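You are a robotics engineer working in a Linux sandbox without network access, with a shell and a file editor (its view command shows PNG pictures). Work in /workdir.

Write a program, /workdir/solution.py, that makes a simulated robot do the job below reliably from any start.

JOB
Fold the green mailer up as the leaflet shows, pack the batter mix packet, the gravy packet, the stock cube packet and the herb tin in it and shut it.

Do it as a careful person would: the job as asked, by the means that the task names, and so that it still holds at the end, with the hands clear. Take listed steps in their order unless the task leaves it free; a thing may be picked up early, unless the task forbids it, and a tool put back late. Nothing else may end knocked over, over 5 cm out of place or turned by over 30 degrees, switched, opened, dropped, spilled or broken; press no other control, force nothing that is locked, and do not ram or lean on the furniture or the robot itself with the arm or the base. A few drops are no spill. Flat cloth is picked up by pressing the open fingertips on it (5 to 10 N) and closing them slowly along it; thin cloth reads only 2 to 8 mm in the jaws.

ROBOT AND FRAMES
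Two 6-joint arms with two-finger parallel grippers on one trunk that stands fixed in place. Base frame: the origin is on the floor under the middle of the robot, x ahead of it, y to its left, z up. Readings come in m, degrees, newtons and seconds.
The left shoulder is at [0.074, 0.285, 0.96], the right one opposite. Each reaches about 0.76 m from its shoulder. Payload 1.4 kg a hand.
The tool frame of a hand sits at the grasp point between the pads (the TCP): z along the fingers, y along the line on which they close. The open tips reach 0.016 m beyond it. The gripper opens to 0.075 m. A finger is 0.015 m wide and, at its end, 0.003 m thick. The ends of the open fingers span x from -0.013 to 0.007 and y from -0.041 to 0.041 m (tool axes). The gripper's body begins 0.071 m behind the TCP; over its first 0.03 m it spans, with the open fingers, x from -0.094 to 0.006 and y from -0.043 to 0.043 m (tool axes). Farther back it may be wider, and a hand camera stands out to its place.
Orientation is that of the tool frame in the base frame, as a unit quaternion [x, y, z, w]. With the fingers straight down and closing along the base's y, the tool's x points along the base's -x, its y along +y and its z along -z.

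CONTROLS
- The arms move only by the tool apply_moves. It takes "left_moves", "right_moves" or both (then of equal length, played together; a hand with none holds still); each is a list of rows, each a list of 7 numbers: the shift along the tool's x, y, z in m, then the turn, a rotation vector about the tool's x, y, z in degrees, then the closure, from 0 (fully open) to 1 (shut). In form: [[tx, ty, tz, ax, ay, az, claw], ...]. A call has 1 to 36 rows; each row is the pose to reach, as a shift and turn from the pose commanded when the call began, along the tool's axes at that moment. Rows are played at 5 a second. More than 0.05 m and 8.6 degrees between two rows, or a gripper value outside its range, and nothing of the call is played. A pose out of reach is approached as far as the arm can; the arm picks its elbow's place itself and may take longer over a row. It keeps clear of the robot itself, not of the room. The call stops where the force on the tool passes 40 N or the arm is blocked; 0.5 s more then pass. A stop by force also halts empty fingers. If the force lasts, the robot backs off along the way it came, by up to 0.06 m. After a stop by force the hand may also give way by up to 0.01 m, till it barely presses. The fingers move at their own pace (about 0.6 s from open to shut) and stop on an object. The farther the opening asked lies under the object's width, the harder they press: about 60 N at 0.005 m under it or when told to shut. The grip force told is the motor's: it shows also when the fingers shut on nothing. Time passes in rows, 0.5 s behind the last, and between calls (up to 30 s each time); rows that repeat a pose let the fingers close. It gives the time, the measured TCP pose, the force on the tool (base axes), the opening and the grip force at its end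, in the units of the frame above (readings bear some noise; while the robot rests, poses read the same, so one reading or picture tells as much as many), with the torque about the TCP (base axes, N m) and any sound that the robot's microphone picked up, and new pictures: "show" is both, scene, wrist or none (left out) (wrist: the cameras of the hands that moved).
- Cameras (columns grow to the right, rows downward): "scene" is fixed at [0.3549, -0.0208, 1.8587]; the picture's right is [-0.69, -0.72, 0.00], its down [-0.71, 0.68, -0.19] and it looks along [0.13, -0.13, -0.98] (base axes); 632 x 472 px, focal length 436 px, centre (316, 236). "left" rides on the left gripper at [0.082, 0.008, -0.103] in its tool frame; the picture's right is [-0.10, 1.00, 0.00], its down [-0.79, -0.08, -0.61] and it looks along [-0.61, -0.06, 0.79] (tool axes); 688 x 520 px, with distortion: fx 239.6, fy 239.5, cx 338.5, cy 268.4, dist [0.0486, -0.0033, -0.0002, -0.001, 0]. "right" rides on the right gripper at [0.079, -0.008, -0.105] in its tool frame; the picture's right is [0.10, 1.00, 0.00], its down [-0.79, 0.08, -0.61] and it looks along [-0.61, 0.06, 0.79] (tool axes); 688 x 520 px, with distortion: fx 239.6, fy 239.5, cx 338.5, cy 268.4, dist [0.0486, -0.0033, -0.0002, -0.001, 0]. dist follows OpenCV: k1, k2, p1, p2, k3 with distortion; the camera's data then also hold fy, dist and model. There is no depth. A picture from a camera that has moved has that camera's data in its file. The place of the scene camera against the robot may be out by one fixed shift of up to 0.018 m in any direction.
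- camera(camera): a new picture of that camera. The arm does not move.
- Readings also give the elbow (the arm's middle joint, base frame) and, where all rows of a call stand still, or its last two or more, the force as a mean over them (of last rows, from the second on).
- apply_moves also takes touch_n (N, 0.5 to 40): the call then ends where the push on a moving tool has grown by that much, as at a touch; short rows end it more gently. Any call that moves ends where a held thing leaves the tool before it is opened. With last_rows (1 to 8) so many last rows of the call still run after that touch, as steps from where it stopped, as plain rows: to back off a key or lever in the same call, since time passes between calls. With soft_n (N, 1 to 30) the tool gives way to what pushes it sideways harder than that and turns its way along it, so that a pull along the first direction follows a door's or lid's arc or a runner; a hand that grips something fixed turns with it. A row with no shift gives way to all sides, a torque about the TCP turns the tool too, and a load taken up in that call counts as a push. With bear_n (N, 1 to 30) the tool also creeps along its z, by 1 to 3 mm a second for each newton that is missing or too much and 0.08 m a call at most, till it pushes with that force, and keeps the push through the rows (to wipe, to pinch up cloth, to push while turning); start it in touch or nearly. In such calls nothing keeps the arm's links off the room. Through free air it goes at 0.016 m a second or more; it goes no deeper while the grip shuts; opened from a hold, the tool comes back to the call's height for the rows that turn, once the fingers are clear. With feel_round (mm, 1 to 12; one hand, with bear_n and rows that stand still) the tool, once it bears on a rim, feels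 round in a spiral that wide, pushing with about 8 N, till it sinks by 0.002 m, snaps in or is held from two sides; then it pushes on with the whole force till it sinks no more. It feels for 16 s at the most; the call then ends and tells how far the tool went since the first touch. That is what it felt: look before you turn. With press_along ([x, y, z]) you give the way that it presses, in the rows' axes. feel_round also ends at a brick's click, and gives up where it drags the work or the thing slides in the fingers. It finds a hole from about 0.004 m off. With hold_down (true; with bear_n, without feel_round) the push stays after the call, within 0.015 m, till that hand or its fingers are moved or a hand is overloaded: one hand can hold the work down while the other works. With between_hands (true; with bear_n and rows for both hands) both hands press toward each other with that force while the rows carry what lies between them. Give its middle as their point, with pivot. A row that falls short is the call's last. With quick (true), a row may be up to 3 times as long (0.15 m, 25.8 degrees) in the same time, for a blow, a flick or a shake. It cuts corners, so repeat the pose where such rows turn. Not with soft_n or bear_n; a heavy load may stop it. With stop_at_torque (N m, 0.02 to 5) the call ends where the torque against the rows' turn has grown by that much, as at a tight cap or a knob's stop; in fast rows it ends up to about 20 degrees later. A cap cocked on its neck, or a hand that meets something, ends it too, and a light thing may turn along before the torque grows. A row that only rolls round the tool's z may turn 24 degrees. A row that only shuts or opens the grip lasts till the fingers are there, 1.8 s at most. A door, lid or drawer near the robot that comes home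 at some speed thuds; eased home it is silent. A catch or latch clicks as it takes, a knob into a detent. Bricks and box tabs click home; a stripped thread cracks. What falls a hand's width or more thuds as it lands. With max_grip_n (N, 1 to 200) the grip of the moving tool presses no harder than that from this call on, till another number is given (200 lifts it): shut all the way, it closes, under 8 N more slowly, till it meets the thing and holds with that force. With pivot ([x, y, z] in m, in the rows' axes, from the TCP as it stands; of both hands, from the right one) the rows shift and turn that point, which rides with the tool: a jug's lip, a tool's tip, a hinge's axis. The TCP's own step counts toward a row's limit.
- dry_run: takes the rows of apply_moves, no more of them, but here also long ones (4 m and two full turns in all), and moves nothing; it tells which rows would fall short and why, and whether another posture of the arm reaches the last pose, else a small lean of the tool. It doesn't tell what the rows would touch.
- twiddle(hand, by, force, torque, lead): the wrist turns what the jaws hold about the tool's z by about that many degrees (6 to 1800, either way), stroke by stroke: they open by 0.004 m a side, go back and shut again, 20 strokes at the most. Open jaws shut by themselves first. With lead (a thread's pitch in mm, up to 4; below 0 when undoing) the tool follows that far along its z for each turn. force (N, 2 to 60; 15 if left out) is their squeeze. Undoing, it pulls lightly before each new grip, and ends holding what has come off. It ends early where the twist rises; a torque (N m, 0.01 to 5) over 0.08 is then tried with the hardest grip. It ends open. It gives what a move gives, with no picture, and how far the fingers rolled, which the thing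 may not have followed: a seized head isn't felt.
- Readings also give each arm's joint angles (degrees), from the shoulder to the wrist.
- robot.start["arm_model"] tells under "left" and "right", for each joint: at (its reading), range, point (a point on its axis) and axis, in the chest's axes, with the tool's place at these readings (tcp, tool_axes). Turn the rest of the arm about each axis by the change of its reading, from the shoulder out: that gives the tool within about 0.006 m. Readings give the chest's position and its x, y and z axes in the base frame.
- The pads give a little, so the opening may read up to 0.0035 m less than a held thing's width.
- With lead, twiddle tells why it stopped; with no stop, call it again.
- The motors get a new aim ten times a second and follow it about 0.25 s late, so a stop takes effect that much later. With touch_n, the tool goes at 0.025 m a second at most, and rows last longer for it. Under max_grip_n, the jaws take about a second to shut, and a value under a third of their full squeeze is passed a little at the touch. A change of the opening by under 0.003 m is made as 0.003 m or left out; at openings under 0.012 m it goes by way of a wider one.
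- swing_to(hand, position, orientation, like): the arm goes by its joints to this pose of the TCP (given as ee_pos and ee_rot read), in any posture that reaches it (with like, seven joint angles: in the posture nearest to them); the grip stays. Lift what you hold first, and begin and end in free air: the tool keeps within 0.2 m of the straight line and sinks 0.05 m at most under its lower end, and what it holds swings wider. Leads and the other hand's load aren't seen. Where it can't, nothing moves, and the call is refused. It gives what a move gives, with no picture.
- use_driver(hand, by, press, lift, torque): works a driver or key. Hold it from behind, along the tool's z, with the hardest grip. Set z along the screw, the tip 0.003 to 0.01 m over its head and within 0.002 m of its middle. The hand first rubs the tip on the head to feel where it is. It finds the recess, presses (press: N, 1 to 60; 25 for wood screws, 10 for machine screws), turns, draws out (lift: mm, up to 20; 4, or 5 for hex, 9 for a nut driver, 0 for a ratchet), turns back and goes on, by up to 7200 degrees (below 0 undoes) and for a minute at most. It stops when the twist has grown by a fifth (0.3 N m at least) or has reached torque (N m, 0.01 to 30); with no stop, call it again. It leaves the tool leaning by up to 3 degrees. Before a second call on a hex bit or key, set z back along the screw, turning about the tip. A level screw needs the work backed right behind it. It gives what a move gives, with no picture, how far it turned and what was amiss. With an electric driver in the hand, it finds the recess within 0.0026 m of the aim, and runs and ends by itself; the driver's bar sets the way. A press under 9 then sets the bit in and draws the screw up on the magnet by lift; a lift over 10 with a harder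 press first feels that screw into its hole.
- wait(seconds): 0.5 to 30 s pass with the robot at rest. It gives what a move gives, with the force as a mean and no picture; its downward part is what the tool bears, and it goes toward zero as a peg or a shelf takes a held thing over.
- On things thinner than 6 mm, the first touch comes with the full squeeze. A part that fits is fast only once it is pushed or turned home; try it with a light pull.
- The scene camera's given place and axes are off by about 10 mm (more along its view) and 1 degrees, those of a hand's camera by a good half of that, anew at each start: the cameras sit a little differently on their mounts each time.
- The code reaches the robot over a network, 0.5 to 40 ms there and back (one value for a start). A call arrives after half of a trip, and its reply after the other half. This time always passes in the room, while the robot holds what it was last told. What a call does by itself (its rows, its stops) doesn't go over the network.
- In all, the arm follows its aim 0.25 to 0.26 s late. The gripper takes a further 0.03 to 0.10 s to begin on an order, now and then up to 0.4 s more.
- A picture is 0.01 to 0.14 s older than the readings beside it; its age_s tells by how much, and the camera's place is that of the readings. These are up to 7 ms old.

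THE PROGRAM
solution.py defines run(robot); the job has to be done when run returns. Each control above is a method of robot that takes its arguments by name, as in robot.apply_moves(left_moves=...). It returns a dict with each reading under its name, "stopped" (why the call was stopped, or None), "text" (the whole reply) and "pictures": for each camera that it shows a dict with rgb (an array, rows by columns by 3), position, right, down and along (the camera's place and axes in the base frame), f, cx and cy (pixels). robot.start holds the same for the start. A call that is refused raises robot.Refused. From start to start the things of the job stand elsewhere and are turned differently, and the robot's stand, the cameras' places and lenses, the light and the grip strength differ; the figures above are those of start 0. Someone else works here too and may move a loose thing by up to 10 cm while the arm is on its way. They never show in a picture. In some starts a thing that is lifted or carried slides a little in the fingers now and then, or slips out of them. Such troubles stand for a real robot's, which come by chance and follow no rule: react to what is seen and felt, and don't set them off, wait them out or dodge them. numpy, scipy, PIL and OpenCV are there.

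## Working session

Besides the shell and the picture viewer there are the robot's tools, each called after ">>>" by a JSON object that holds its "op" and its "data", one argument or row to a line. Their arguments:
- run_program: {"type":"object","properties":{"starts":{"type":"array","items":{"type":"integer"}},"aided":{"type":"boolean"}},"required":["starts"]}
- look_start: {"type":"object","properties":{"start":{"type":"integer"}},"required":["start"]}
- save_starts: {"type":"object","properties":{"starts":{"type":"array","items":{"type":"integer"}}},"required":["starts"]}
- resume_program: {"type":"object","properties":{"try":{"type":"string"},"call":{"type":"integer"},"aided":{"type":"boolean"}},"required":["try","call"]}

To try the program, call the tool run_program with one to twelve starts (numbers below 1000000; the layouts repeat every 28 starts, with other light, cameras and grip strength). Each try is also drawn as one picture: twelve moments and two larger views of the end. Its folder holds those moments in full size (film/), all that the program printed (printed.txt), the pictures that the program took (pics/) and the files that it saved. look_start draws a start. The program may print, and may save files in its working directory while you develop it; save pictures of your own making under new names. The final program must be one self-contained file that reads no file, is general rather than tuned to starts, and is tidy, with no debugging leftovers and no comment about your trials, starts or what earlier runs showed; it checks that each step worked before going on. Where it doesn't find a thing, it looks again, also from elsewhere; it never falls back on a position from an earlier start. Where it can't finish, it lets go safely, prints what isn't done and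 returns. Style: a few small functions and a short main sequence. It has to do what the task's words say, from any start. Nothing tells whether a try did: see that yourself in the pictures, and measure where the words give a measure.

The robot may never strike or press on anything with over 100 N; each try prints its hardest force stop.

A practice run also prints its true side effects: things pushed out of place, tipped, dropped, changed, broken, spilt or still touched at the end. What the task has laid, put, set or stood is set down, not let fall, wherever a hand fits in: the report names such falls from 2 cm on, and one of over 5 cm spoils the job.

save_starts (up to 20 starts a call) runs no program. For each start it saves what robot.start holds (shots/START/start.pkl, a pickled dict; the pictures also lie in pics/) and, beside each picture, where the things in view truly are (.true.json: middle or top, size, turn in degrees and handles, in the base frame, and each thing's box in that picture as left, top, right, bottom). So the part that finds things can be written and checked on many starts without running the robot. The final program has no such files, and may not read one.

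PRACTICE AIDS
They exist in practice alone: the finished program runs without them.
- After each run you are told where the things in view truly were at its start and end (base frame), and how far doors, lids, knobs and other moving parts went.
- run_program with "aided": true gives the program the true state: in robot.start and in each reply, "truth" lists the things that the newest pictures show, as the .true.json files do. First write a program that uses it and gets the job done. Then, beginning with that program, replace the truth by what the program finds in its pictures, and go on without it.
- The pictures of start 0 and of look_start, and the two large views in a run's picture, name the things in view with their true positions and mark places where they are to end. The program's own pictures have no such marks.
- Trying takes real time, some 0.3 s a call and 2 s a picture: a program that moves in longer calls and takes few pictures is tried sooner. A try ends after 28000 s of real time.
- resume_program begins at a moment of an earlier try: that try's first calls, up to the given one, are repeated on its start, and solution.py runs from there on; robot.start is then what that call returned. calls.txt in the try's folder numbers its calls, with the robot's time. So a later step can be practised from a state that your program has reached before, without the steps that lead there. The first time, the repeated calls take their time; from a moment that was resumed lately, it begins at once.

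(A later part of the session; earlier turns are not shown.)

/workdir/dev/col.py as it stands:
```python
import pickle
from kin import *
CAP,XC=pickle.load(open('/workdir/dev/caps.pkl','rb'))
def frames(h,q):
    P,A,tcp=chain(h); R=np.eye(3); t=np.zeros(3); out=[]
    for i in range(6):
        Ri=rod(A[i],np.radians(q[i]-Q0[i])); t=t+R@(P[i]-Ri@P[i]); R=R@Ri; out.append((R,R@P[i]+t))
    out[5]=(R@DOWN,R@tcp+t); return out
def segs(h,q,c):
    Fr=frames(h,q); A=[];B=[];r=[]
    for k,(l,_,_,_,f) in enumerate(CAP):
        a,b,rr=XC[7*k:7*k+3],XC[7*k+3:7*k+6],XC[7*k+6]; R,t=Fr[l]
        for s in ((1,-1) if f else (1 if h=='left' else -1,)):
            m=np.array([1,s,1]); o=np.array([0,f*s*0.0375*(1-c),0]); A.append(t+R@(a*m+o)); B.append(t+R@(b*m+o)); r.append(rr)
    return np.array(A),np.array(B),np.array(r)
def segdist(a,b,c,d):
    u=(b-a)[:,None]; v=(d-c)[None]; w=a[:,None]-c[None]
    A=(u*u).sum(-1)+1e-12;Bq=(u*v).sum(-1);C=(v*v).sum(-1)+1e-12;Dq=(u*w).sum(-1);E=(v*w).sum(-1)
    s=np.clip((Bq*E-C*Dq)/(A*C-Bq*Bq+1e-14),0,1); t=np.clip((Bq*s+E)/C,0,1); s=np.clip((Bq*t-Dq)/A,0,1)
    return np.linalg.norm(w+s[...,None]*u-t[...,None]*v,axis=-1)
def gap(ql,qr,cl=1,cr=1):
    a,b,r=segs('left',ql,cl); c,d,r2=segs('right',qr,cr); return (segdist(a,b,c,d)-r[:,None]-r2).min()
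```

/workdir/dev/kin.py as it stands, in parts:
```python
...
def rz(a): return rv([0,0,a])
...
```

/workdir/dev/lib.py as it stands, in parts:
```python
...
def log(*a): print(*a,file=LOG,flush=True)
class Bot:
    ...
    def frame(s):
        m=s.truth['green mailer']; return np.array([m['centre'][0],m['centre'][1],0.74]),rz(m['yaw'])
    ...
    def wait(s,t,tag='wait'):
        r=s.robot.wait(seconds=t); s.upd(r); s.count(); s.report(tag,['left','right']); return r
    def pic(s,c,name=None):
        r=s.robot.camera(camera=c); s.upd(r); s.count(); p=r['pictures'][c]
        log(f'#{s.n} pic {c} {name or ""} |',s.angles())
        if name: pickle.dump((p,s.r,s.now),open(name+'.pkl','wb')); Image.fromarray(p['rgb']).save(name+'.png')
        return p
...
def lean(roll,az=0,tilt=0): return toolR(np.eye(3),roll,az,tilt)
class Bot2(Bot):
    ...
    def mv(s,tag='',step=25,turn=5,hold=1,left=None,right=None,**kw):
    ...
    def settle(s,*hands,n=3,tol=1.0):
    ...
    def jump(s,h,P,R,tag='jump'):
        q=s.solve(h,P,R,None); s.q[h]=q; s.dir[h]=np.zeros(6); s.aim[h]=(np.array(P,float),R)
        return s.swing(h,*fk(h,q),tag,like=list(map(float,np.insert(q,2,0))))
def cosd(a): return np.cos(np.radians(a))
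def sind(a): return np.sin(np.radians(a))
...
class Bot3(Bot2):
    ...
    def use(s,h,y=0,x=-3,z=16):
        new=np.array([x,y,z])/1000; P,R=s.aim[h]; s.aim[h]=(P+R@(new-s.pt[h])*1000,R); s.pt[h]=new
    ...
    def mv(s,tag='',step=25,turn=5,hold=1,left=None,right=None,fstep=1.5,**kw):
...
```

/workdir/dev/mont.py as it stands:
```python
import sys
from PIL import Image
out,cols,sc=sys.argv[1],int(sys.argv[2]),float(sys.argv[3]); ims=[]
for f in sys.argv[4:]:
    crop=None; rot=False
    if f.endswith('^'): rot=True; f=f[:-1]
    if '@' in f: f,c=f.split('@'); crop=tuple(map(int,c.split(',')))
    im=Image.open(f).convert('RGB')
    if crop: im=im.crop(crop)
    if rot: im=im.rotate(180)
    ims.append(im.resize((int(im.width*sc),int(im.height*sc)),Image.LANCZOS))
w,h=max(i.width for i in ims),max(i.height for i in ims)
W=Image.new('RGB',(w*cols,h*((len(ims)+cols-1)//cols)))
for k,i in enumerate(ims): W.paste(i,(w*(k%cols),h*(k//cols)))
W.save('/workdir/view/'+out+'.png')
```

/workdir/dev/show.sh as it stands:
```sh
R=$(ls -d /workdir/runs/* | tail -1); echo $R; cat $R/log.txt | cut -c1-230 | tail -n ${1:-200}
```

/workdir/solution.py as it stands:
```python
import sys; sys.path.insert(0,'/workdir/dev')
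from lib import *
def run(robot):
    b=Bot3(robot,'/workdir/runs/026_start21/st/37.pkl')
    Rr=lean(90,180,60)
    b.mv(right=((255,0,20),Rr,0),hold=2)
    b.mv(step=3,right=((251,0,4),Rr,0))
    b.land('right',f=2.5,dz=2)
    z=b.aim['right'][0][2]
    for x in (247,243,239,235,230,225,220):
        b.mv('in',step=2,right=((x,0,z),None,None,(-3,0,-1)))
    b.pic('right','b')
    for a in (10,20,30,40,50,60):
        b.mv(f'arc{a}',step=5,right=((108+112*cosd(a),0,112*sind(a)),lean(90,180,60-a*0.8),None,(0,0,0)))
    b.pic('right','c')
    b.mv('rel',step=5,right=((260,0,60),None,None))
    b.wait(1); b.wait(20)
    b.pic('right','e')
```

View /workdir/start0/pics/000_scene.png

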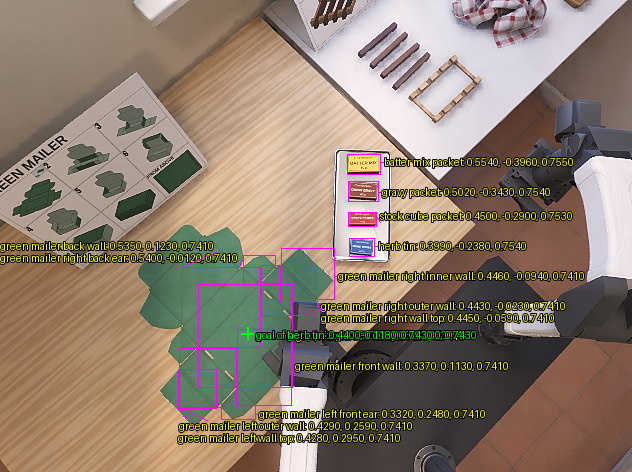

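```bash
cd /workdir; ls view | head -50; ls runs/027_start21; ls shots/21 shots/21/pics; python3 -c "
import json;d=json.load(open('shots/21/pics/000_scene.true.json'))
for t in d if isinstance(d,list) else d.get('things',d): print(t)
"
```

```text
a.png
all.png
all0.png
all12.png
all24.png
b.png
leaf.png
m.png
b.pkl
b.png
c.pkl
c.png
calls.txt
e.pkl
e.png
film
film.png
log.txt
pics
printed.txt
solution.py
st
shots/21:
pics
start.pkl

shots/21/pics:
000_left.json
000_left.png
000_left.true.json
000_right.json
000_right.png
000_right.true.json
000_scene.json
000_scene.png
000_scene.true.json
{'name': 'green mailer', 'centre': [0.414, 0.092, 0.741], 'size': [0.216, 0.133, 0.003], 'yaw': -101.0, 'tilt': 0, 'foot_top_z': [0.74, 0.743], 'box': [232, 112, 292, 199]}
{'name': 'batter mix packet', 'centre': [0.533, -0.244, 0.755], 'size': [0.085, 0.048, 0.022], 'yaw': -33.0, 'tilt': 0, 'foot_top_z': [0.744, 0.766], 'box': [327, 259, 371, 292]}
{'name': 'green mailer inside', 'top': [0.418, 0.091, 0.743], 'size': [0.172, 0.106], 'yaw': -101.0}
{'name': 'gravy packet', 'centre': [0.489, -0.304, 0.754], 'size': [0.075, 0.042, 0.021], 'yaw': -38.0, 'tilt': 0, 'foot_top_z': [0.744, 0.765], 'box': [317, 291, 357, 323]}
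{'name': 'stock cube packet', 'centre': [0.445, -0.363, 0.753], 'size': [0.07, 0.034, 0.019], 'yaw': -34.0, 'tilt': 0, 'foot_top_z': [0.744, 0.763], 'box': [306, 326, 343, 353]}
{'name': 'herb tin', 'centre': [0.401, -0.423, 0.754], 'size': [0.058, 0.04, 0.02], 'yaw': -39.0, 'tilt': 0, 'foot_top_z': [0.744, 0.764], 'box': [295, 359, 328, 388]}
{'name': 'green mailer right front ear', 'centre': [0.291, -0.021, 0.741], 'handles': [[0.29, -0.046, 0.741]], 'moves': 'turns', 'axis': [-0.98, 0.2, 0.0], 'pivot': [0.295, 0.009, 0.741], 'now': -0.0, 'shut_open': [90.0, 0.0], 'box': [207, 198, 233, 225]}
{'name': 'green mailer front wall', 'centre': [0.317, 0.112, 0.741], 'moves': 'turns', 'axis': [0.2, 0.98, 0.0], 'pivot': [0.348, 0.105, 0.741], 'now': 0.0, 'shut_open': [90.0, 0.0], 'box': [206, 116, 234, 200]}
{'name': 'green mailer right outer wall', 'centre': [0.386, -0.046, 0.741], 'moves': 'turns', 'axis': [-0.98, 0.2, 0.0], 'pivot': [0.392, -0.014, 0.741], 'now': 0.0, 'shut_open': [90.0, 0.0], 'box': [233, 196, 293, 225]}
{'name': 'green mailer right wall top', 'centre': [0.378, -0.081, 0.741], 'moves': 'turns', 'axis': [-0.98, 0.2, 0.0], 'pivot': [0.379, -0.078, 0.741], 'now': 0.0, 'shut_open': [90.0, 0.0], 'box': [246, 223, 292, 228]}
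{'name': 'green mailer right inner wall', 'centre': [0.371, -0.116, 0.741], 'handles': [[0.366, -0.14, 0.741]], 'moves': 'turns', 'axis': [-0.98, 0.2, 0.0], 'pivot': [0.378, -0.085, 0.741], 'now': 0.0, 'shut_open': [90.0, 0.0], 'box': [247, 226, 290, 238]}
{'name': 'green mailer right back ear', 'centre': [0.483, -0.06, 0.741], 'handles': [[0.474, -0.083, 0.741]], 'moves': 'turns', 'axis': [-0.98, 0.2, 0.0], 'pivot': [0.49, -0.031, 0.741], 'now': 0.0, 'shut_open': [90.0, 0.0], 'box': [293, 193, 318, 220]}
{'name': 'small steel tray', 'centre': [0.469, -0.331, 0.746], 'size': [0.15, 0.3, 0.012], 'yaw': -36.0, 'tilt': 0, 'foot_top_z': [0.74, 0.752], 'box': [274, 248, 385, 402]}
{'name': 'green mailer left front ear', 'centre': [0.345, 0.243, 0.741], 'handles': [[0.354, 0.267, 0.741]], 'moves': 'turns', 'axis': [0.98, -0.2, 0.0], 'pivot': [0.337, 0.214, 0.741], 'now': -0.0, 'shut_open': [90.0, 0.0], 'box': [207, 94, 231, 117]}
{'name': 'green mailer back wall', 'centre': [0.511, 0.072, 0.741], 'moves': 'turns', 'axis': [-0.2, -0.98, 0.0], 'pivot': [0.479, 0.079, 0.741], 'now': -0.0, 'shut_open': [90.0, 0.0], 'box': [287, 112, 319, 195]}
{'name': 'green mailer left outer wall', 'centre': [0.442, 0.23, 0.741], 'moves': 'turns', 'axis': [0.98, -0.2, 0.0], 'pivot': [0.435, 0.198, 0.741], 'now': 0.0, 'shut_open': [90.0, 0.0], 'box': [231, 88, 287, 115]}
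```

```bash
cd /workdir; cat dev/plan.py dev/mock.py; cat runs/015_start21/solution.py; head -20 runs/015_start21/log.txt | cut -c1-200
```

```text
import os,sys; os.makedirs('/tmp/mock',exist_ok=True); os.chdir('/tmp/mock'); sys.path.insert(0,'/workdir/dev')
from lib import *
def Q(h,P,R,o=(0.414,0.092),yaw=-101.3,y=0):
    M=rz(yaw); R=M@R; q,e=ik(h,np.array([*o,.74])+M@np.array(P)/1000-R@(TIP+[0,y/1000,0]),R)
    return q if e<1e-3 and np.all(q>LO+5) and np.all(q<HI-5) and clear(h,q)>0.005 else None
"""offline kinematic check of solution.py: python3 dev/mock.py START"""
import sys,os,pickle,json,runpy,numpy as np
sys.path.insert(0,'/workdir/dev')
from kin import *
class Mock:
    class Refused(Exception): pass
    def __init__(s,st):
        s.start=pickle.load(open(f'/workdir/shots/{st}/start.pkl','rb'))
        s.truth=json.load(open(f'/workdir/shots/{st}/pics/000_scene.true.json'))['things']; s.start['truth']=s.truth
        s.q={h:q6(s.start,h) for h in('left','right')}; s.P={h:fk(h,s.q[h]) for h in s.q}; s.c={h:0 for h in s.q}; s.t=0; s.n=0
    def reply(s):
        r=dict(s.start); r['clock']=s.t
        for h in s.q:
            p,R=fk(h,s.q[h]); r[h+'_ee_pos']=list(p); r[h+'_ee_rot']=list(Rot.from_matrix(R).as_quat()); r[h+'_joint angles']=list(np.insert(s.q[h],2,0)); r[h+'_finger_gap']=0.075*(1-s.c[h])
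        return r
    def apply_moves(s,**kw):
        s.n+=1
        for h in s.q:
            rows=kw.get(h+'_moves')
            if rows is None: continue
            assert 1<=len(rows)<=36
            p0,R0=s.P[h]; worst=0
            for row in rows:
                p,R=p0+R0@np.array(row[:3]),R0@rv(row[3:6])
                if np.linalg.norm(p-s.P[h][0])>0.05*(3 if kw.get('quick') else 1) or Rot.from_matrix(R.T@s.P[h][1]).magnitude()>np.radians(8.6*(3 if kw.get('quick') else 1)): print('ROW TOO LONG',s.n,h)
                assert 0<=row[6]<=1
                s.q[h],e=ik(h,p,R,s.q[h]); s.P[h]=(p,R); s.c[h]=row[6]
                if e>worst: worst=e; wq=s.q[h]
            if worst>0.001: print('short',s.n,h,round(worst,4),wq.round())
        s.t+=0.5+0.2*len(rows or kw.get('left_moves')); return s.reply()
    def swing_to(s,hand,position,orientation,like=None):
        s.n+=1; s.P[hand]=(np.array(position),Rot.from_quat(orientation).as_matrix()); s.q[hand],e=ik(hand,*s.P[hand],None if like is None else np.delete(like,2))
        if e>0.001: print('swing short',s.n,hand,round(e,4),s.q[hand].round())
        return s.reply()
    def wait(s,seconds): s.n+=1; return s.reply()
    def camera(s,camera): s.n+=1; return {'pictures':{camera:s.start['pictures'][camera]},'truth':s.truth}
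os.makedirs('/tmp/mock',exist_ok=True); os.chdir('/tmp/mock')
if os.path.exists('log.txt'): os.remove('log.txt')
m=Mock(int(sys.argv[1])); runpy.run_path('/workdir/solution.py')['run'](m); print('mock done',m.n,'calls',round(m.t),'s')
import sys; sys.path.insert(0,'/workdir/dev')
from lib import *
def run(robot):
    b=Bot3(robot); b.M=rz(-101.3)
    Rl=lean(70,30,15); Rr=lean(90,180,12)
    sg=np.sign((Rr@[0,1,0])[0]); b.use('right',37.5*sg)
    b.jump('left',(0,0,120),Rl)
    b.jump('right',(255,0,120),Rr)
    b.mv(right=((255,0,20),Rr,0),left=((0,0,20),Rl,1),hold=2)
    b.mv(step=5,left=((0,0,5),Rl,1))
    b.mv('hold',left=(None,None,None,(0,0,-10)))
    b.mv(step=3,right=((251,0,7),Rr,0)); b.settle('right',n=2)
    b.land('right',f=2.5,dz=1)
    b.pic('right','a')
    for f in (3,4.5,6,7.5):
        b.mv('pre',right=(None,None,None,(-f,0,0)))
    b.pic('right','b')
    P=b.aim['right'][0]
    for j in range(1,11):
        b.mv('lift',step=1,right=(P+(0,0,1.5*j),None,None))
    b.pic('right','c')
#1 jump | l(-9 -3.0 126.0) e(-9 -3 6) r(-1 2 6) F(0 0 2) g75 | M(0 0 1 y0 t0)   
#2 jump | r(268 -6.6 122.4) e(13 -7 2) r(-1 -3 3) F(-2 0 0) g75 | M(0 0 1 y0 t0)   
#3  | l(-3 -0.5 14.2) e(-3 -1 -6) r(0 1 1) F(0 0 0) g0 | r(256 0.8 19.0) e(1 1 -1) r(0 -1 1) F(-1 1 0) g75 | M(0 0 1 y0 t0)   
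#4  | l(-3 1.3 7.5) e(-3 1 2) r(0 0 1) F(-1 -1 3) g0 | M(0 0 1 y0 t0)   
#5 hold | l(-4 1.1 6.5) e(-4 1 2) r(0 1 1) F(0 -1 15) g0 | M(0 0 1 y0 t0)   
#6  | r(252 1.0 6.8) e(1 1 0) r(0 -1 0) F(0 0 1) g75 | M(0 0 1 y0 t0)   
#7 settle | r(252 -1.5 4.8) e(1 -2 -2) r(0 0 0) F(-1 0 0) g75 | M(0 0 1 y0 t0)   
#8 settle | r(251 -1.9 5.1) e(0 -2 -2) r(0 0 0) F(0 -2 1) g75 | M(0 0 1 y0 t0)   
#9 land | r(252 -2.5 3.9) e(1 -3 -2) r(0 0 0) F(1 -1 1) g75 | M(0 0 1 y0 t0)   
#10 land | r(252 -2.4 3.9) e(1 -2 -1) r(0 0 0) F(1 -2 0) g75 | M(0 0 1 y0 t0)   
#11 land | r(251 -1.7 3.8) e(0 -2 0) r(0 0 0) F(0 -1 1) g75 | M(0 0 1 y0 t0)   
#12 land | r(251 -1.3 2.4) e(0 -1 -1) r(0 0 0) F(0 -1 1) g75 | M(0 0 1 y0 t0)   
#13 land | r(251 -1.1 1.0) e(0 -1 -1) r(0 0 0) F(0 -1 1) g75 | M(0 0 1 y0 t0)   
#14 land | r(250 0.3 0.8) e(-1 0 0) r(0 0 0) F(1 -1 1) g75 | M(0 0 1 y0 t0)   
#15 land | r(249 0.3 -0.2) e(-2 0 0) r(0 0 0) F(1 0 2) g75 | M(0 0 1 y0 t0)   
#16 land | r(249 0.3 -0.4) e(-2 0 1) r(0 0 0) F(0 0 2) g75 | M(0 0 1 y0 t0)   
#17 land | r(250 0.4 -0.4) e(-1 0 2) r(0 0 0) F(0 0 3) g75 | M(0 0 1 y0 t0)   
#18 pic right a | 
#19 pre | r(249 0.6 -0.2) e(-2 1 2) r(0 0 0) F(2 -1 4) g75 | M(0 0 1 y0 t0)   
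#20 pre | r(248 0.5 0.1) e(-3 1 2) r(0 0 0) F(2 0 4) g75 | M(0 0 1 y0 t0)   
```

```bash
cd /workdir; cat > solution.py <<'E'
import sys; sys.path.insert(0,'/workdir/dev')
from lib import *
def run(robot):
    b=Bot3(robot); b.M=rz(-101.3)
    R0=lean(90,180,3)
    b.use('right',37.5)
    b.jump('left',(-150,60,200),lean(70))
    b.jump('right',(171,0,100),R0)
    b.mv(right=((171,0,20),R0,0),hold=2)
    b.mv(step=3,right=((171,0,9),R0,0)); b.settle('right',n=2)
    b.mv(step=2,right=((171,0,2),R0,0))
    b.use('right',20)
    b.mv('press',right=(None,None,None,(0,0,-12)))
    b.pic('right','a')
    b.mv('close',right=(None,None,1),hold=8,max_grip_n=8)
    log('grip',b.r['right_gripper_force'],b.r['right_finger_gap'])
    b.pic('right','b')
    b.use('right',37.5)
    for a in range(1,9):
        b.mv(f'rot{a*6}',turn=2,right=(None,lean(90,180,3+(-6*a)),None,(0,0,-14)))
        log('grip',b.r['right_gripper_force'],b.r['right_finger_gap'])
    b.pic('right','c')
E
python3 dev/mock.py 21; grep '!' /tmp/mock/log.txt
```

```text
mock done 20 calls 21 s
   IK! left [-150   60  200] 0.0856 [ 10.  59.  21.  92.  89. -20.]
   IK! right [171.   0.   2.] 0.0151 [ 39.  70.  49.  86. 113.  57.]
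   IK! right [171.   0.   2.] 0.0417 [ 39.  74.  43.  85. 113.  58.]
   IK! right [171.   0.   2.] 0.0417 [ 39.  74.  43.  85. 113.  58.]
   IK! right [171.   0.   2.] 0.0824 [ 39.  79.  32.  85. 114.  59.]
   IK! right [171.   0.   2.] 0.1261 [ 40.  85.  18.  85. 115.  60.]
   IK! right [171.   0.   2.] 0.1307 [ 40.  88.  13.  85. 116.  61.]
   IK! right [171.   0.   2.] 0.1302 [ 40.  88.  13.  85. 116.  61.]
```

```bash
cd /workdir; cat > solution.py <<'E'
import sys; sys.path.insert(0,'/workdir/dev')
from lib import *
def run(robot):
    b=Bot3(robot); b.M=rz(-101.3)
    R0=lean(90,0,3); h='left'
    b.use(h,-37.5)
    b.jump(h,(-171,0,100),R0)
    b.mv(left=((-171,0,20),R0,0),hold=2)
    b.mv(step=3,left=((-171,0,9),R0,0)); b.settle(h,n=2)
    b.mv(step=2,left=((-171,0,2),R0,0))
    b.use(h,-20)
    b.mv('press',left=(None,None,None,(0,0,-12)))
    b.pic(h,'a')
    b.mv('close',left=(None,None,1),hold=8,max_grip_n=8)
    log('grip',b.r[h+'_gripper_force'],b.r[h+'_finger_gap'])
    b.pic(h,'b')
    b.use(h,-37.5)
    for a in range(1,9):
        b.mv(f'rot{a*6}',turn=2,left=(None,lean(90,0,3+(-6*a)),None,(0,0,-14)))
        log('grip',b.r[h+'_gripper_force'],b.r[h+'_finger_gap'])
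    b.pic(h,'c')
E
python3 dev/mock.py 21; grep '!' /tmp/mock/log.txt
```

```text
mock done 19 calls 21 s
```

>>> {"op": "run_program", "data": {
  "starts": [21],
  "aided": true
}}

```text
start 21: the program ran to its end; ended at 29 s after 19 calls; force stops 0; side effects: kit box left roll is still touched; kit box left inner is still touched; picture: runs/028_start21/film.png
truly, at the start (base frame, m): green mailer middle [0.414, 0.092, 0.741], turned -101.0 degrees; batter mix packet middle [0.533, -0.244, 0.755], turned -33.0 degrees; green mailer inside top [0.418, 0.091, 0.743], turned -101.0 degrees; gravy packet middle [0.489, -0.304, 0.754], turned -38.0 degrees; stock cube packet middle [0.445, -0.363, 0.753], turned -34.0 degrees; herb tin middle [0.401, -0.423, 0.754], turned -39.0 degrees; green mailer right front ear middle [0.291, -0.021, 0.741], turned to -0.0 degrees (shut 90.0, open 0.0); green mailer front wall middle [0.317, 0.112, 0.741], turned to 0.0 degrees (shut 90.0, open 0.0); green mailer right outer wall middle [0.386, -0.046, 0.741], turned to 0.0 degrees (shut 90.0, open 0.0); green mailer right wall top middle [0.378, -0.081, 0.741], turned to 0.0 degrees (shut 90.0, open 0.0); green mailer right inner wall middle [0.371, -0.116, 0.741], turned to 0.0 degrees (shut 90.0, open 0.0); green mailer right back ear middle [0.483, -0.06, 0.741], turned to 0.0 degrees (shut 90.0, open 0.0); small steel tray middle [0.469, -0.331, 0.746], turned -36.0 degrees; green mailer left front ear middle [0.345, 0.243, 0.741], turned to -0.0 degrees (shut 90.0, open 0.0); green mailer back wall middle [0.511, 0.072, 0.741], turned to -0.0 degrees (shut 90.0, open 0.0); green mailer left outer wall middle [0.442, 0.23, 0.741], turned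 to 0.0 degrees (shut 90.0, open 0.0)
truly, at the end (base frame, m): green mailer middle [0.414, 0.095, 0.742], turned -102.0 degrees; batter mix packet middle [0.533, -0.244, 0.755], turned -33.0 degrees; green mailer inside top [0.418, 0.094, 0.743], turned -102.0 degrees; gravy packet middle [0.489, -0.304, 0.754], turned -38.0 degrees; stock cube packet middle [0.445, -0.363, 0.753], turned -34.0 degrees; herb tin middle [0.401, -0.423, 0.754], turned -39.0 degrees; green mailer left inner wall middle [0.454, 0.291, 0.767], turned to 41.5 degrees (shut 90.0, open 0.0); green mailer left wall top middle [0.45, 0.268, 0.742], turned to 8.9 degrees (shut 90.0, open 0.0); green mailer left outer wall middle [0.442, 0.233, 0.741], turned to -0.0 degrees (shut 90.0, open 0.0); green mailer left front ear middle [0.345, 0.246, 0.742], turned to -0.0 degrees (shut 90.0, open 0.0); green mailer left back ear middle [0.537, 0.207, 0.742], turned to -0.0 degrees (shut 90.0, open 0.0); green mailer front wall middle [0.317, 0.115, 0.742], turned to 0.0 degrees (shut 90.0, open 0.0); green mailer left lid wing middle [0.632, 0.173, 0.741], turned to 0.0 degrees (shut 90.0, open 0.0); green mailer back wall middle [0.511, 0.075, 0.742], turned to -0.0 degrees (shut 90.0, open 0.0); green mailer lid middle [0.606, 0.055, 0.741], turned to 0.0 degrees (shut 90.0, open 0.0); green mailer right inner wall middle [0.371, -0.113, 0.742], turned to -0.0 degrees (shut 90.0, open 0.0)
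truly, parts that move: green mailer right front ear turns from 90 (shut) to 0 (open) degrees: -0 at the start, -0 to -0 on the way, -0 at the end; green mailer front wall turns from 90 (shut) to 0 (open) degrees: 0 at the start, 0 to 0 on the way, 0 at the end; green mailer right outer wall turns from 90 (shut) to 0 (open) degrees: 0 at the start, 0 to 0 on the way, 0 at the end; green mailer right wall top turns from 90 (shut) to 0 (open) degrees: 0 at the start, 0 to 0 on the way, 0 at the end; green mailer right inner wall turns from 90 (shut) to 0 (open) degrees: 0 at the start, 0 to 0 on the way, -0 at the end; green mailer right back ear turns from 90 (shut) to 0 (open) degrees: 0 at the start, 0 to 0 on the way, 0 at the end; green mailer left front ear turns from 90 (shut) to 0 (open) degrees: -0 at the start, -0 to -0 on the way, -0 at the end; green mailer back wall turns from 90 (shut) to 0 (open) degrees: -0 at the start, -0 to -0 on the way, -0 at the end
```

```bash
cd /workdir; dev/show.sh
```

```text
/workdir/runs/028_start21
#1 jump | l(-177 -6.5 102.0) e(-6 -7 2) r(-1 1 4) F(0 -3 1) g75 | M(0 0 1 y0 t0)   
#2  | l(-174 -2.4 17.4) e(-3 -2 -3) r(-1 0 1) F(1 0 0) g75 | M(0 0 1 y0 t0)   
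#3  | l(-175 -0.3 9.1) e(-4 0 0) r(0 1 1) F(0 0 0) g75 | M(0 0 1 y0 t0)   
#4 settle | l(-172 -0.7 8.2) e(-1 -1 -1) r(0 0 0) F(0 -1 1) g75 | M(0 0 1 y0 t0)   
#5 settle | l(-171 -1.1 6.3) e(0 -1 -3) r(0 0 0) F(-1 1 0) g75 | M(0 0 1 y0 t0)   
#6  | l(-171 -0.3 5.7) e(0 0 4) r(0 0 0) F(0 -1 4) g75 | M(0 0 1 y0 t0)   
#7 press | l(-190 -0.9 3.0) e(-1 -1 2) r(0 1 0) F(1 -3 18) g75 | M(0 0 2 y0 t0)   
#8 pic left a | 
#9 close | l(-189 -0.8 3.2) e(-1 -1 2) r(0 1 -1) F(-1 -2 19) g67 | M(-3 -1 2 y-1 t0)   
grip 6.2 0.0666
#10 pic left b | 
#11 rot6 | l(-172 -0.7 3.8) e(-1 -1 2) r(0 0 -1) F(0 1 14) g66 | M(-3 -1 2 y-1 t0) LT=0.9 LI=4.3  
grip 6.4 0.0662
#12 rot12 | l(-172 -0.8 3.5) e(-1 -1 2) r(0 0 -1) F(0 1 14) g66 | M(-3 -1 2 y-1 t0) LT=4 LI=7.7  
grip 5.6 0.0662
#13 rot18 | l(-172 -0.4 3.6) e(-1 0 2) r(0 0 -1) F(0 -1 13) g66 | M(-3 -1 2 y-1 t0) LT=6.2 LI=11.8  
grip 10.0 0.0659
#14 rot24 | l(-171 -0.8 3.3) e(0 -1 1) r(0 0 -1) F(0 0 14) g66 | M(-3 -1 2 y-1 t0) LT=9.5 LI=14.6  
grip 10.2 0.0659
#15 rot30 | l(-172 -0.8 2.8) e(-1 -1 1) r(0 0 -1) F(0 -1 17) g65 | M(-3 -1 2 y-1 t0) LT=9.6 LI=21  
grip 5.5 0.0648
#16 rot36 | l(-172 -0.5 2.2) e(-1 0 0) r(0 0 -1) F(0 -1 16) g64 | M(-3 -1 2 y-1 t0) LT=9.3 LI=28.2  
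grip 9.6 0.0644
#17 rot42 | l(-172 -0.3 1.6) e(-1 0 0) r(0 0 -1) F(-1 -1 16) g64 | M(-3 -1 2 y-1 t0) LT=9 LI=35  
grip 6.9 0.064
#18 rot48 | l(-172 0.2 1.4) e(-1 0 -1) r(0 0 -1) F(0 -1 16) g64 | M(-3 -1 2 y-1 t0) LT=8.9 LI=41.5  
grip 5.2 0.0636
#19 pic left c | LT=8.9 LI=41.5
```

```bash
cd /workdir; R=runs/028_start21; python3 dev/mont.py m 3 0.7 $R/a.png^ $R/b.png^ $R/c.png^; cat > solution.py <<'E'
import sys; sys.path.insert(0,'/workdir/dev')
from lib import *
def run(robot):
    b=Bot3(robot,'/workdir/runs/028_start21/st/19.pkl'); h='left'
    b.mv('open',left=(None,None,0,(0,0,-3)),hold=4)
    b.wait(1); b.wait(10)
    b.mv('up',left=((-165,0,100),None,0,(0,0,0)),hold=2)
    b.wait(30); b.wait(30)
    b.pic(h,'c')
E
```

```text
(no output)
```

View /workdir/view/m.png

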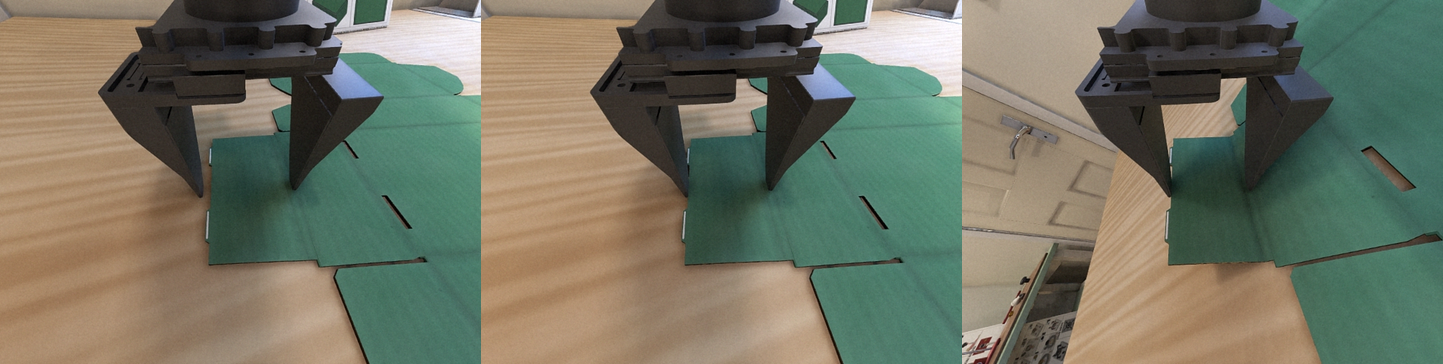

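>>> {"op": "resume_program", "data": {
  "try": "028_start21",
  "call": 19,
  "aided": true
}}

```text
start 21: the program ran to its end; ended at 107 s after 7 calls; force stops 0; side effects: none; picture: runs/029_start21/film.png
truly, at the start (base frame, m): green mailer middle [0.414, 0.092, 0.741], turned -101.0 degrees; batter mix packet middle [0.533, -0.244, 0.755], turned -33.0 degrees; green mailer inside top [0.418, 0.091, 0.743], turned -101.0 degrees; gravy packet middle [0.489, -0.304, 0.754], turned -38.0 degrees; stock cube packet middle [0.445, -0.363, 0.753], turned -34.0 degrees; herb tin middle [0.401, -0.423, 0.754], turned -39.0 degrees; green mailer right front ear middle [0.291, -0.021, 0.741], turned to -0.0 degrees (shut 90.0, open 0.0); green mailer front wall middle [0.317, 0.112, 0.741], turned to 0.0 degrees (shut 90.0, open 0.0); green mailer right outer wall middle [0.386, -0.046, 0.741], turned to 0.0 degrees (shut 90.0, open 0.0); green mailer right wall top middle [0.378, -0.081, 0.741], turned to 0.0 degrees (shut 90.0, open 0.0); green mailer right inner wall middle [0.371, -0.116, 0.741], turned to 0.0 degrees (shut 90.0, open 0.0); green mailer right back ear middle [0.483, -0.06, 0.741], turned to 0.0 degrees (shut 90.0, open 0.0); small steel tray middle [0.469, -0.331, 0.746], turned -36.0 degrees; green mailer left front ear middle [0.345, 0.243, 0.741], turned to -0.0 degrees (shut 90.0, open 0.0); green mailer back wall middle [0.511, 0.072, 0.741], turned to -0.0 degrees (shut 90.0, open 0.0); green mailer left outer wall middle [0.442, 0.23, 0.741], turned to 0.0 degrees (shut 90.0, open 0.0)
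truly, at the end (base frame, m): green mailer middle [0.413, 0.094, 0.742], turned -102.0 degrees; batter mix packet middle [0.533, -0.244, 0.755], turned -33.0 degrees; green mailer inside top [0.417, 0.093, 0.743], turned -102.0 degrees; gravy packet middle [0.489, -0.304, 0.754], turned -38.0 degrees; stock cube packet middle [0.445, -0.363, 0.753], turned -34.0 degrees; herb tin middle [0.401, -0.423, 0.754], turned -39.0 degrees; green mailer left inner wall middle [0.456, 0.3, 0.751], turned to 17.0 degrees (shut 90.0, open 0.0); green mailer left wall top middle [0.449, 0.267, 0.742], turned to 0.0 degrees (shut 90.0, open 0.0); green mailer left outer wall middle [0.442, 0.232, 0.742], turned to -0.0 degrees (shut 90.0, open 0.0); green mailer left front ear middle [0.345, 0.246, 0.742], turned to -0.0 degrees (shut 90.0, open 0.0); green mailer left back ear middle [0.536, 0.207, 0.742], turned to 0.0 degrees (shut 90.0, open 0.0); green mailer front wall middle [0.317, 0.114, 0.742], turned to 0.0 degrees (shut 90.0, open 0.0); green mailer back wall middle [0.511, 0.074, 0.742], turned to -0.0 degrees (shut 90.0, open 0.0); green mailer left lid wing middle [0.631, 0.173, 0.742], turned to 0.0 degrees (shut 90.0, open 0.0); green mailer lid middle [0.606, 0.055, 0.742], turned to 0.0 degrees (shut 90.0, open 0.0); green mailer right inner wall middle [0.371, -0.114, 0.742], turned to -0.0 degrees (shut 90.0, open 0.0)
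truly, parts that move: green mailer right front ear turns from 90 (shut) to 0 (open) degrees: -0 at the start, -0 to -0 on the way, -0 at the end; green mailer front wall turns from 90 (shut) to 0 (open) degrees: 0 at the start, 0 to 0 on the way, 0 at the end; green mailer right outer wall turns from 90 (shut) to 0 (open) degrees: 0 at the start, 0 to 0 on the way, 0 at the end; green mailer right wall top turns from 90 (shut) to 0 (open) degrees: 0 at the start, 0 to 0 on the way, 0 at the end; green mailer right inner wall turns from 90 (shut) to 0 (open) degrees: 0 at the start, 0 to 0 on the way, -0 at the end; green mailer right back ear turns from 90 (shut) to 0 (open) degrees: 0 at the start, 0 to 0 on the way, 0 at the end; green mailer left front ear turns from 90 (shut) to 0 (open) degrees: -0 at the start, -0 to -0 on the way, -0 at the end; green mailer back wall turns from 90 (shut) to 0 (open) degrees: -0 at the start, -0 to -0 on the way, -0 at the end
```

```bash
cd /workdir; dev/show.sh
```

```text
/workdir/runs/029_start21
#20 open | l(-177 0.1 6.6) e(-6 0 5) r(-1 2 -1) F(-2 -2 6) g75 | M(-3 -1 2 y-1 t0) LI=17  
#21 wait | l(-177 0.1 6.6) e(-6 0 5) r(-1 2 -1) F(-1 -2 5) g75 | r(375 -44.0 247.4) e(0 2 0) r(0 0 0) F(1 0 0) g75 | M(-3 -1 2 y-1 t0) LI=17  
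#22 wait | l(-177 0.2 6.6) e(-6 0 5) r(-1 2 -1) F(-1 -2 5) g75 | r(375 -44.0 247.4) e(0 2 0) r(0 0 0) F(0 0 -1) g75 | M(-3 -1 2 y-1 t0) LI=17  
#23 up | l(-167 -1.1 101.2) e(-2 -1 1) r(0 1 0) F(0 0 -1) g75 | M(-2 -1 2 y-1 t0) LI=17  
#24 wait | l(-167 -1.5 101.5) e(-2 -1 1) r(0 1 0) F(0 0 -1) g75 | r(375 -44.0 247.4) e(0 2 0) r(0 0 0) F(0 0 0) g75 | M(-2 -1 2 y-1 t0) LI=17  
#25 wait | l(-167 -1.5 101.5) e(-2 -1 1) r(0 1 0) F(0 1 0) g75 | r(375 -44.0 247.4) e(0 2 0) r(0 0 0) F(0 0 0) g75 | M(-2 -1 2 y-1 t0) LI=17  
#26 pic left c | LI=17
```

```bash
cd /workdir; cat > solution.py <<'E'
import sys; sys.path.insert(0,'/workdir/dev')
from lib import *
def run(robot):
    b=Bot3(robot,'/workdir/runs/029_start21/st/26.pkl'); h='left'
    def L(a): return lean(90,0,-a)
    for top in (25,45,45):
        b.use(h,-37.5)
        b.mv(left=((-174,0,90),L(0),0),hold=2)
        b.mv(step=8,left=((-174,0,2),L(0),0),hold=2)
        b.mv('press',left=(None,None,None,(0,0,-14)))
        g=75
        for k in range(30):
            g-=3; b.use(h,-(g+3)/2); P=b.aim[h][0]; b.pt[h][1]=-g/2000
            b.mv('close',left=(P,None,1-g/75),hold=1,max_grip_n=8)
            if b.r[h+'_finger_gap']*1000>g+2 or g<8: break
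        log('grip',b.r[h+'_gripper_force'],b.r[h+'_finger_gap'])
        b.mv(f'rot{top}',turn=3,left=(None,L(top),None),hold=3)
        b.pic(h,f'c{b.n}')
        b.mv('open',left=(None,None,0,(0,0,-2)),hold=4)
        b.mv('up',left=(b.aim[h][0]+[10,0,30],None,0,(0,0,0)),hold=2)
E
```

```text
(no output)
```

>>> {"op": "resume_program", "data": {
  "try": "029_start21",
  "call": 26,
  "aided": true
}}

```text
start 21: the program ran to its end; ended at 187 s after 54 calls; force stops 0; side effects: kit box left side is still touched; picture: runs/030_start21/film.png
truly, at the start (base frame, m): green mailer middle [0.414, 0.092, 0.741], turned -101.0 degrees; batter mix packet middle [0.533, -0.244, 0.755], turned -33.0 degrees; green mailer inside top [0.418, 0.091, 0.743], turned -101.0 degrees; gravy packet middle [0.489, -0.304, 0.754], turned -38.0 degrees; stock cube packet middle [0.445, -0.363, 0.753], turned -34.0 degrees; herb tin middle [0.401, -0.423, 0.754], turned -39.0 degrees; green mailer right front ear middle [0.291, -0.021, 0.741], turned to -0.0 degrees (shut 90.0, open 0.0); green mailer front wall middle [0.317, 0.112, 0.741], turned to 0.0 degrees (shut 90.0, open 0.0); green mailer right outer wall middle [0.386, -0.046, 0.741], turned to 0.0 degrees (shut 90.0, open 0.0); green mailer right wall top middle [0.378, -0.081, 0.741], turned to 0.0 degrees (shut 90.0, open 0.0); green mailer right inner wall middle [0.371, -0.116, 0.741], turned to 0.0 degrees (shut 90.0, open 0.0); green mailer right back ear middle [0.483, -0.06, 0.741], turned to 0.0 degrees (shut 90.0, open 0.0); small steel tray middle [0.469, -0.331, 0.746], turned -36.0 degrees; green mailer left front ear middle [0.345, 0.243, 0.741], turned to -0.0 degrees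 (shut 90.0, open 0.0); green mailer back wall middle [0.511, 0.072, 0.741], turned to -0.0 degrees (shut 90.0, open 0.0); green mailer left outer wall middle [0.442, 0.23, 0.741], turned to 0.0 degrees (shut 90.0, open 0.0)
truly, at the end (base frame, m): green mailer middle [0.411, 0.08, 0.742], turned -101.0 degrees; batter mix packet middle [0.533, -0.244, 0.755], turned -33.0 degrees; green mailer inside top [0.415, 0.079, 0.743], turned -101.0 degrees; gravy packet middle [0.489, -0.304, 0.754], turned -38.0 degrees; stock cube packet middle [0.445, -0.363, 0.753], turned -34.0 degrees; herb tin middle [0.401, -0.423, 0.754], turned -39.0 degrees; green mailer left inner wall middle [0.448, 0.271, 0.771], turned to 57.1 degrees (shut 90.0, open 0.0); green mailer left wall top middle [0.445, 0.254, 0.742], turned to 5.9 degrees (shut 90.0, open 0.0); green mailer left outer wall middle [0.438, 0.218, 0.741], turned to -0.0 degrees (shut 90.0, open 0.0); green mailer left front ear middle [0.341, 0.231, 0.742], turned to 0.0 degrees (shut 90.0, open 0.0); green mailer left back ear middle [0.533, 0.194, 0.742], turned to 0.0 degrees (shut 90.0, open 0.0); green mailer front wall middle [0.314, 0.099, 0.742], turned to 0.0 degrees (shut 90.0, open 0.0); green mailer back wall middle [0.508, 0.061, 0.742], turned to -0.0 degrees (shut 90.0, open 0.0); green mailer left lid wing middle [0.628, 0.161, 0.742], turned to 0.0 degrees (shut 90.0, open 0.0); green mailer lid middle [0.604, 0.042, 0.741], turned to 0.0 degrees (shut 90.0, open 0.0); green mailer right inner wall middle [0.37, -0.128, 0.742], turned to 0.0 degrees (shut 90.0, open 0.0)
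truly, parts that move: green mailer right front ear turns from 90 (shut) to 0 (open) degrees: -0 at the start, -0 to -0 on the way, -0 at the end; green mailer front wall turns from 90 (shut) to 0 (open) degrees: 0 at the start, 0 to 0 on the way, 0 at the end; green mailer right outer wall turns from 90 (shut) to 0 (open) degrees: 0 at the start, 0 to 0 on the way, 0 at the end; green mailer right wall top turns from 90 (shut) to 0 (open) degrees: 0 at the start, 0 to 0 on the way, 0 at the end; green mailer right inner wall turns from 90 (shut) to 0 (open) degrees: 0 at the start, 0 to 0 on the way, 0 at the end; green mailer right back ear turns from 90 (shut) to 0 (open) degrees: 0 at the start, 0 to 0 on the way, 0 at the end; green mailer left front ear turns from 90 (shut) to 0 (open) degrees: -0 at the start, -0 to -0 on the way, 0 at the end; green mailer back wall turns from 90 (shut) to 0 (open) degrees: -0 at the start, -0 to -0 on the way, -0 at the end
```

```bash
cd /workdir; dev/show.sh | cut -c1-150
```

```text
/workdir/runs/030_start21
#27  | l(-174 -4.0 87.6) e(0 -4 -2) r(-1 0 0) F(0 -3 0) g75 | M(-2 -1 2 y-1 t0) LI=17  
#28  | l(-174 -2.3 4.4) e(0 -2 2) r(0 0 0) F(0 0 4) g75 | M(-2 -1 2 y-1 t0) LI=17  
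#29 press | l(-175 -2.9 3.5) e(-1 -3 2) r(0 0 0) F(-1 1 20) g75 | M(-2 -1 2 y-1 t0) LT=0.3 LI=17  
#30 close | l(-174 -2.6 3.6) e(0 -3 2) r(0 0 0) F(0 0 19) g72 | M(-2 -1 2 y-1 t0) LT=0.3 LI=17  
#31 close | l(-173 -2.3 3.6) e(1 -2 2) r(0 -1 0) F(-1 -1 18) g69 | M(-2 -1 2 y-1 t0) LT=0.3 LI=17  
#32 close | l(-173 -2.3 3.6) e(1 -2 2) r(0 -1 0) F(-1 -1 19) g66 | M(-2 -0 2 y-1 t0) LT=0.4 LI=17  
#33 close | l(-175 -2.1 3.6) e(-1 -2 2) r(0 -1 0) F(-2 0 16) g64 | M(-2 -0 2 y-1 t0) LT=0.2 LI=17.7  
#34 close | l(-177 -2.0 3.6) e(-3 -2 2) r(0 -1 0) F(-2 0 17) g64 | M(-2 -0 2 y-1 t0) LT=0.2 LI=17.8  
grip 8.3 0.0636
#35 rot25 | l(-177 -2.0 4.7) e(-3 -2 3) r(0 1 0) F(0 -1 18) g60 | M(-1 -0 2 y-1 t0) LT=3.2 LI=43.1  
#36 pic left c35 | LT=3.2 LI=43.1
#37 open | l(-184 -1.3 8.8) e(-10 -1 7) r(-1 3 0) F(-1 0 9) g74 | M(-1 -0 2 y-1 t0) LI=19.2  
#38 up | l(-165 1.0 31.5) e(-1 1 -1) r(0 1 0) F(1 1 -1) g75 | M(0 -1 2 y0 t0) LI=19.2  
#39  | l(-174 -3.5 85.7) e(0 -4 -4) r(-1 0 0) F(0 0 0) g75 | M(0 -1 2 y0 t0) LI=19.2  
#40  | l(-174 -2.5 4.3) e(0 -3 2) r(0 0 0) F(0 0 3) g75 | M(0 -1 2 y0 t0) LI=19.2  
#41 press | l(-174 -3.0 3.6) e(0 -3 2) r(0 0 0) F(-1 -1 19) g75 | M(0 -1 2 y0 t0) LT=0.3 LI=19.2  
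#42 close | l(-173 -2.6 3.6) e(1 -3 2) r(0 0 0) F(0 -1 18) g72 | M(0 -1 2 y0 t0) LT=0.3 LI=19.2  
#43 close | l(-173 -2.5 3.5) e(1 -3 2) r(0 -1 0) F(-1 -1 18) g69 | M(-1 -1 2 y0 t0) LT=0.3 LI=19.2  
#44 close | l(-173 -2.7 3.6) e(1 -3 2) r(0 -1 0) F(-1 -1 17) g66 | M(-1 -1 2 y0 t0) LT=0.2 LI=19.2  
#45 close | l(-173 -2.8 3.6) e(1 -3 2) r(0 -1 0) F(-2 0 18) g64 | M(-1 -1 2 y0 t0) LT=0.2 LI=19.2  
#46 close | l(-175 -2.8 3.7) e(-1 -3 2) r(0 -1 0) F(-2 0 19) g64 | M(-1 -1 2 y0 t0) LT=0.3 LI=19.2  
grip 4.5 0.064
#47 rot45 | l(-174 -0.8 5.0) e(0 -1 3) r(-1 1 0) F(0 -2 18) g59 | M(0 0 2 y0 t0) LT=7.8 LI=60.4  
#48 pic left c47 | LT=7.8 LI=60.4
#49 open | l(-180 0.3 12.0) e(-6 0 10) r(-1 3 -1) F(1 1 8) g74 | M(0 0 2 y0 t0) LI=28.7  
#50 up | l(-164 -1.3 30.7) e(0 -1 -1) r(0 1 0) F(1 0 0) g75 | M(2 -1 2 y0 t0) LI=28.7  
#51  | l(-173 -2.9 87.9) e(1 -3 -2) r(-1 0 0) F(1 -2 0) g75 | M(2 -1 2 y0 t0) LI=28.7  
#52  | l(-173 -1.6 4.4) e(1 -2 2) r(0 0 0) F(0 0 4) g75 | M(2 -1 2 y0 t0) LI=28.7  
#53 press | l(-174 -2.2 3.5) e(0 -2 2) r(0 0 0) F(0 -1 18) g75 | M(2 -1 2 y0 t0) LI=28.7  
#54 close | l(-173 -1.9 3.8) e(1 -2 2) r(0 0 0) F(0 -1 19) g72 | M(2 -1 2 y0 t0) LI=28.7  
#55 close | l(-172 -1.8 3.7) e(2 -2 2) r(0 -1 0) F(-1 1 18) g69 | M(2 -1 2 y0 t0) LI=28.7  
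#56 close | l(-172 -1.9 3.7) e(2 -2 2) r(0 -1 0) F(-1 -1 18) g65 | M(2 -1 2 y0 t0) LI=28.7  
#57 close | l(-173 -1.8 3.7) e(1 -2 2) r(0 -1 0) F(-1 -1 18) g65 | M(2 -1 2 y0 t0) LI=28.7  
#58 close | l(-173 -1.5 3.9) e(1 -2 2) r(0 -1 0) F(-1 1 18) g61 | M(2 -1 2 y0 t0) LI=28.7  
#59 close | l(-173 -1.5 3.6) e(1 -1 2) r(0 -2 0) F(-1 0 18) g57 | M(2 -1 2 y0 t0) LT=0.2 LI=32.8  
#60 close | l(-172 -1.8 3.7) e(2 -2 2) r(0 -1 1) F(-1 1 18) g52 | M(1 -1 2 y0 t0) LT=0.3 LI=38  
#61 close | l(-174 -1.7 3.6) e(0 -2 2) r(0 -1 1) F(-2 0 18) g52 | M(1 -1 2 y0 t0) LT=0.4 LI=38.4  
#62 close | l(-173 -1.7 4.0) e(1 -2 2) r(0 -1 1) F(-2 0 16) g49 | M(1 -1 2 y0 t0) LT=0.9 LI=42.4  
#63 close | l(-173 -1.8 4.1) e(1 -2 2) r(0 -1 1) F(-2 0 15) g45 | M(1 -1 2 y0 t0) LT=1.2 LI=46.2  
#64 close | l(-172 -1.6 3.9) e(2 -2 2) r(0 -1 1) F(-2 0 15) g41 | M(1 -1 2 y0 t0) LT=1.9 LI=49.4  
#65 close | l(-172 -1.5 4.0) e(2 -2 2) r(0 -1 1) F(-2 -1 16) g37 | M(1 -1 2 y0 t0) LT=2.6 LI=52.1  
#66 close | l(-174 -1.7 4.0) e(0 -2 2) r(0 -1 1) F(-2 0 15) g37 | M(1 -1 2 y0 t0) LT=2.9 LI=52.1  
#67 close | l(-173 -1.6 4.4) e(1 -2 2) r(0 -1 1) F(-2 -1 15) g34 | M(1 -1 2 y0 t0) LT=3.7 LI=54.8  
#68 close | l(-174 -1.4 4.1) e(0 -1 2) r(0 -1 1) F(-1 -1 16) g30 | M(1 -1 2 y0 t0) LT=3.9 LI=57.8  
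#69 close | l(-175 -1.2 4.2) e(-1 -1 2) r(0 -1 1) F(-1 -1 15) g27 | M(1 -1 2 y-1 t0) LT=3 LI=61.4  
#70 close | l(-175 -1.3 4.4) e(-1 -1 2) r(0 -1 1) F(-1 2 15) g23 | M(1 -3 2 y-1 t0) LT=3.1 LI=65  
#71 close | l(-175 -1.1 4.3) e(-1 -1 2) r(0 0 1) F(-2 1 14) g20 | M(1 -3 2 y-1 t0) LT=3.3 LI=67.5  
#72 close | l(-175 -1.2 4.3) e(-1 -1 2) r(0 -1 1) F(-2 0 15) g17 | M(1 -3 2 y-1 t0) LT=3.4 LI=70  
#73 close | l(-175 -1.2 4.5) e(-1 -1 2) r(0 -1 1) F(-2 0 15) g14 | M(1 -3 2 y-1 t0) LT=3.5 LI=72.5  
#74 close | l(-174 -1.2 4.3) e(0 -1 2) r(0 0 0) F(-1 1 15) g11 | M(1 -3 2 y-1 t0) LT=3.6 LI=76.1  
#75 close | l(-176 -1.1 4.3) e(-2 -1 2) r(0 0 0) F(-2 0 14) g10 | M(1 -3 2 y-1 t0) LT=3.6 LI=76.5  
#76 close | l(-175 -1.2 4.5) e(-1 -1 3) r(0 0 0) F(-2 0 14) g5 | M(1 -3 2 y-1 t0) LT=3.7 LI=81.1  
grip 0.9 0.0052
#77 rot45 | l(-173 -0.1 5.9) e(1 0 4) r(-1 0 0) F(0 -3 19) g4 | M(1 -3 2 y-1 t0) LT=25.5 LI=105.8  
#78 pic left c77 | LT=25.5 LI=105.8
#79 open | l(-194 2.5 33.7) e(-20 2 32) r(-2 9 -3) F(-2 0 12) g74 | M(1 -3 2 y-1 t0) LO=-0.7 LT=2.5 LI=57.2  
#80 up | l(-168 -1.1 34.0) e(-4 -1 2) r(0 2 -1) F(-1 0 1) g75 | M(12 -1 2 y0 t0) LT=5.9 LI=57.1  
```

```bash
cd /workdir; cat > solution.py <<'E'
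import sys; sys.path.insert(0,'/workdir/dev')
from lib import *
def run(robot):
    b=Bot3(robot,'/workdir/runs/030_start21/st/80.pkl'); h='left'
    b.o=b.frame()[0]
    b.mv(left=((-175,0,110),None,0)); b.use(h,0)
    Rr=lean(100,210,35); Rl=lean(90,0,10)
    b.jump('right',(60,0,100),Rr)
    b.mv(left=((-260,0,100),Rl,1),right=((60,0,20),Rr,1),hold=2)
    b.mv(step=5,right=((60,0,3),Rr,1),left=((-245,0,40),None,None))
    b.mv('hold',right=(None,None,None,(0,0,-12)))
    def arc(a,r=45): return (-180-r*cosd(a),0,3+r*sind(a))
    def test(top,t=0):
        b.mv(f'fold{top}',step=8,left=[(arc(a),None,None) for a in range(50,top+1,10)],hold=2)
        if t: b.wait(t)
        b.pic(h,f'c{b.n}')
        b.mv('back',step=8,left=[(arc(a),None,None) for a in range(top,49,-10)],hold=2)
    test(110); test(110,30); test(110); test(130); test(150); test(170)
    b.wait(30)
E
python3 - <<'E'
E
```

```text
(no output)
```

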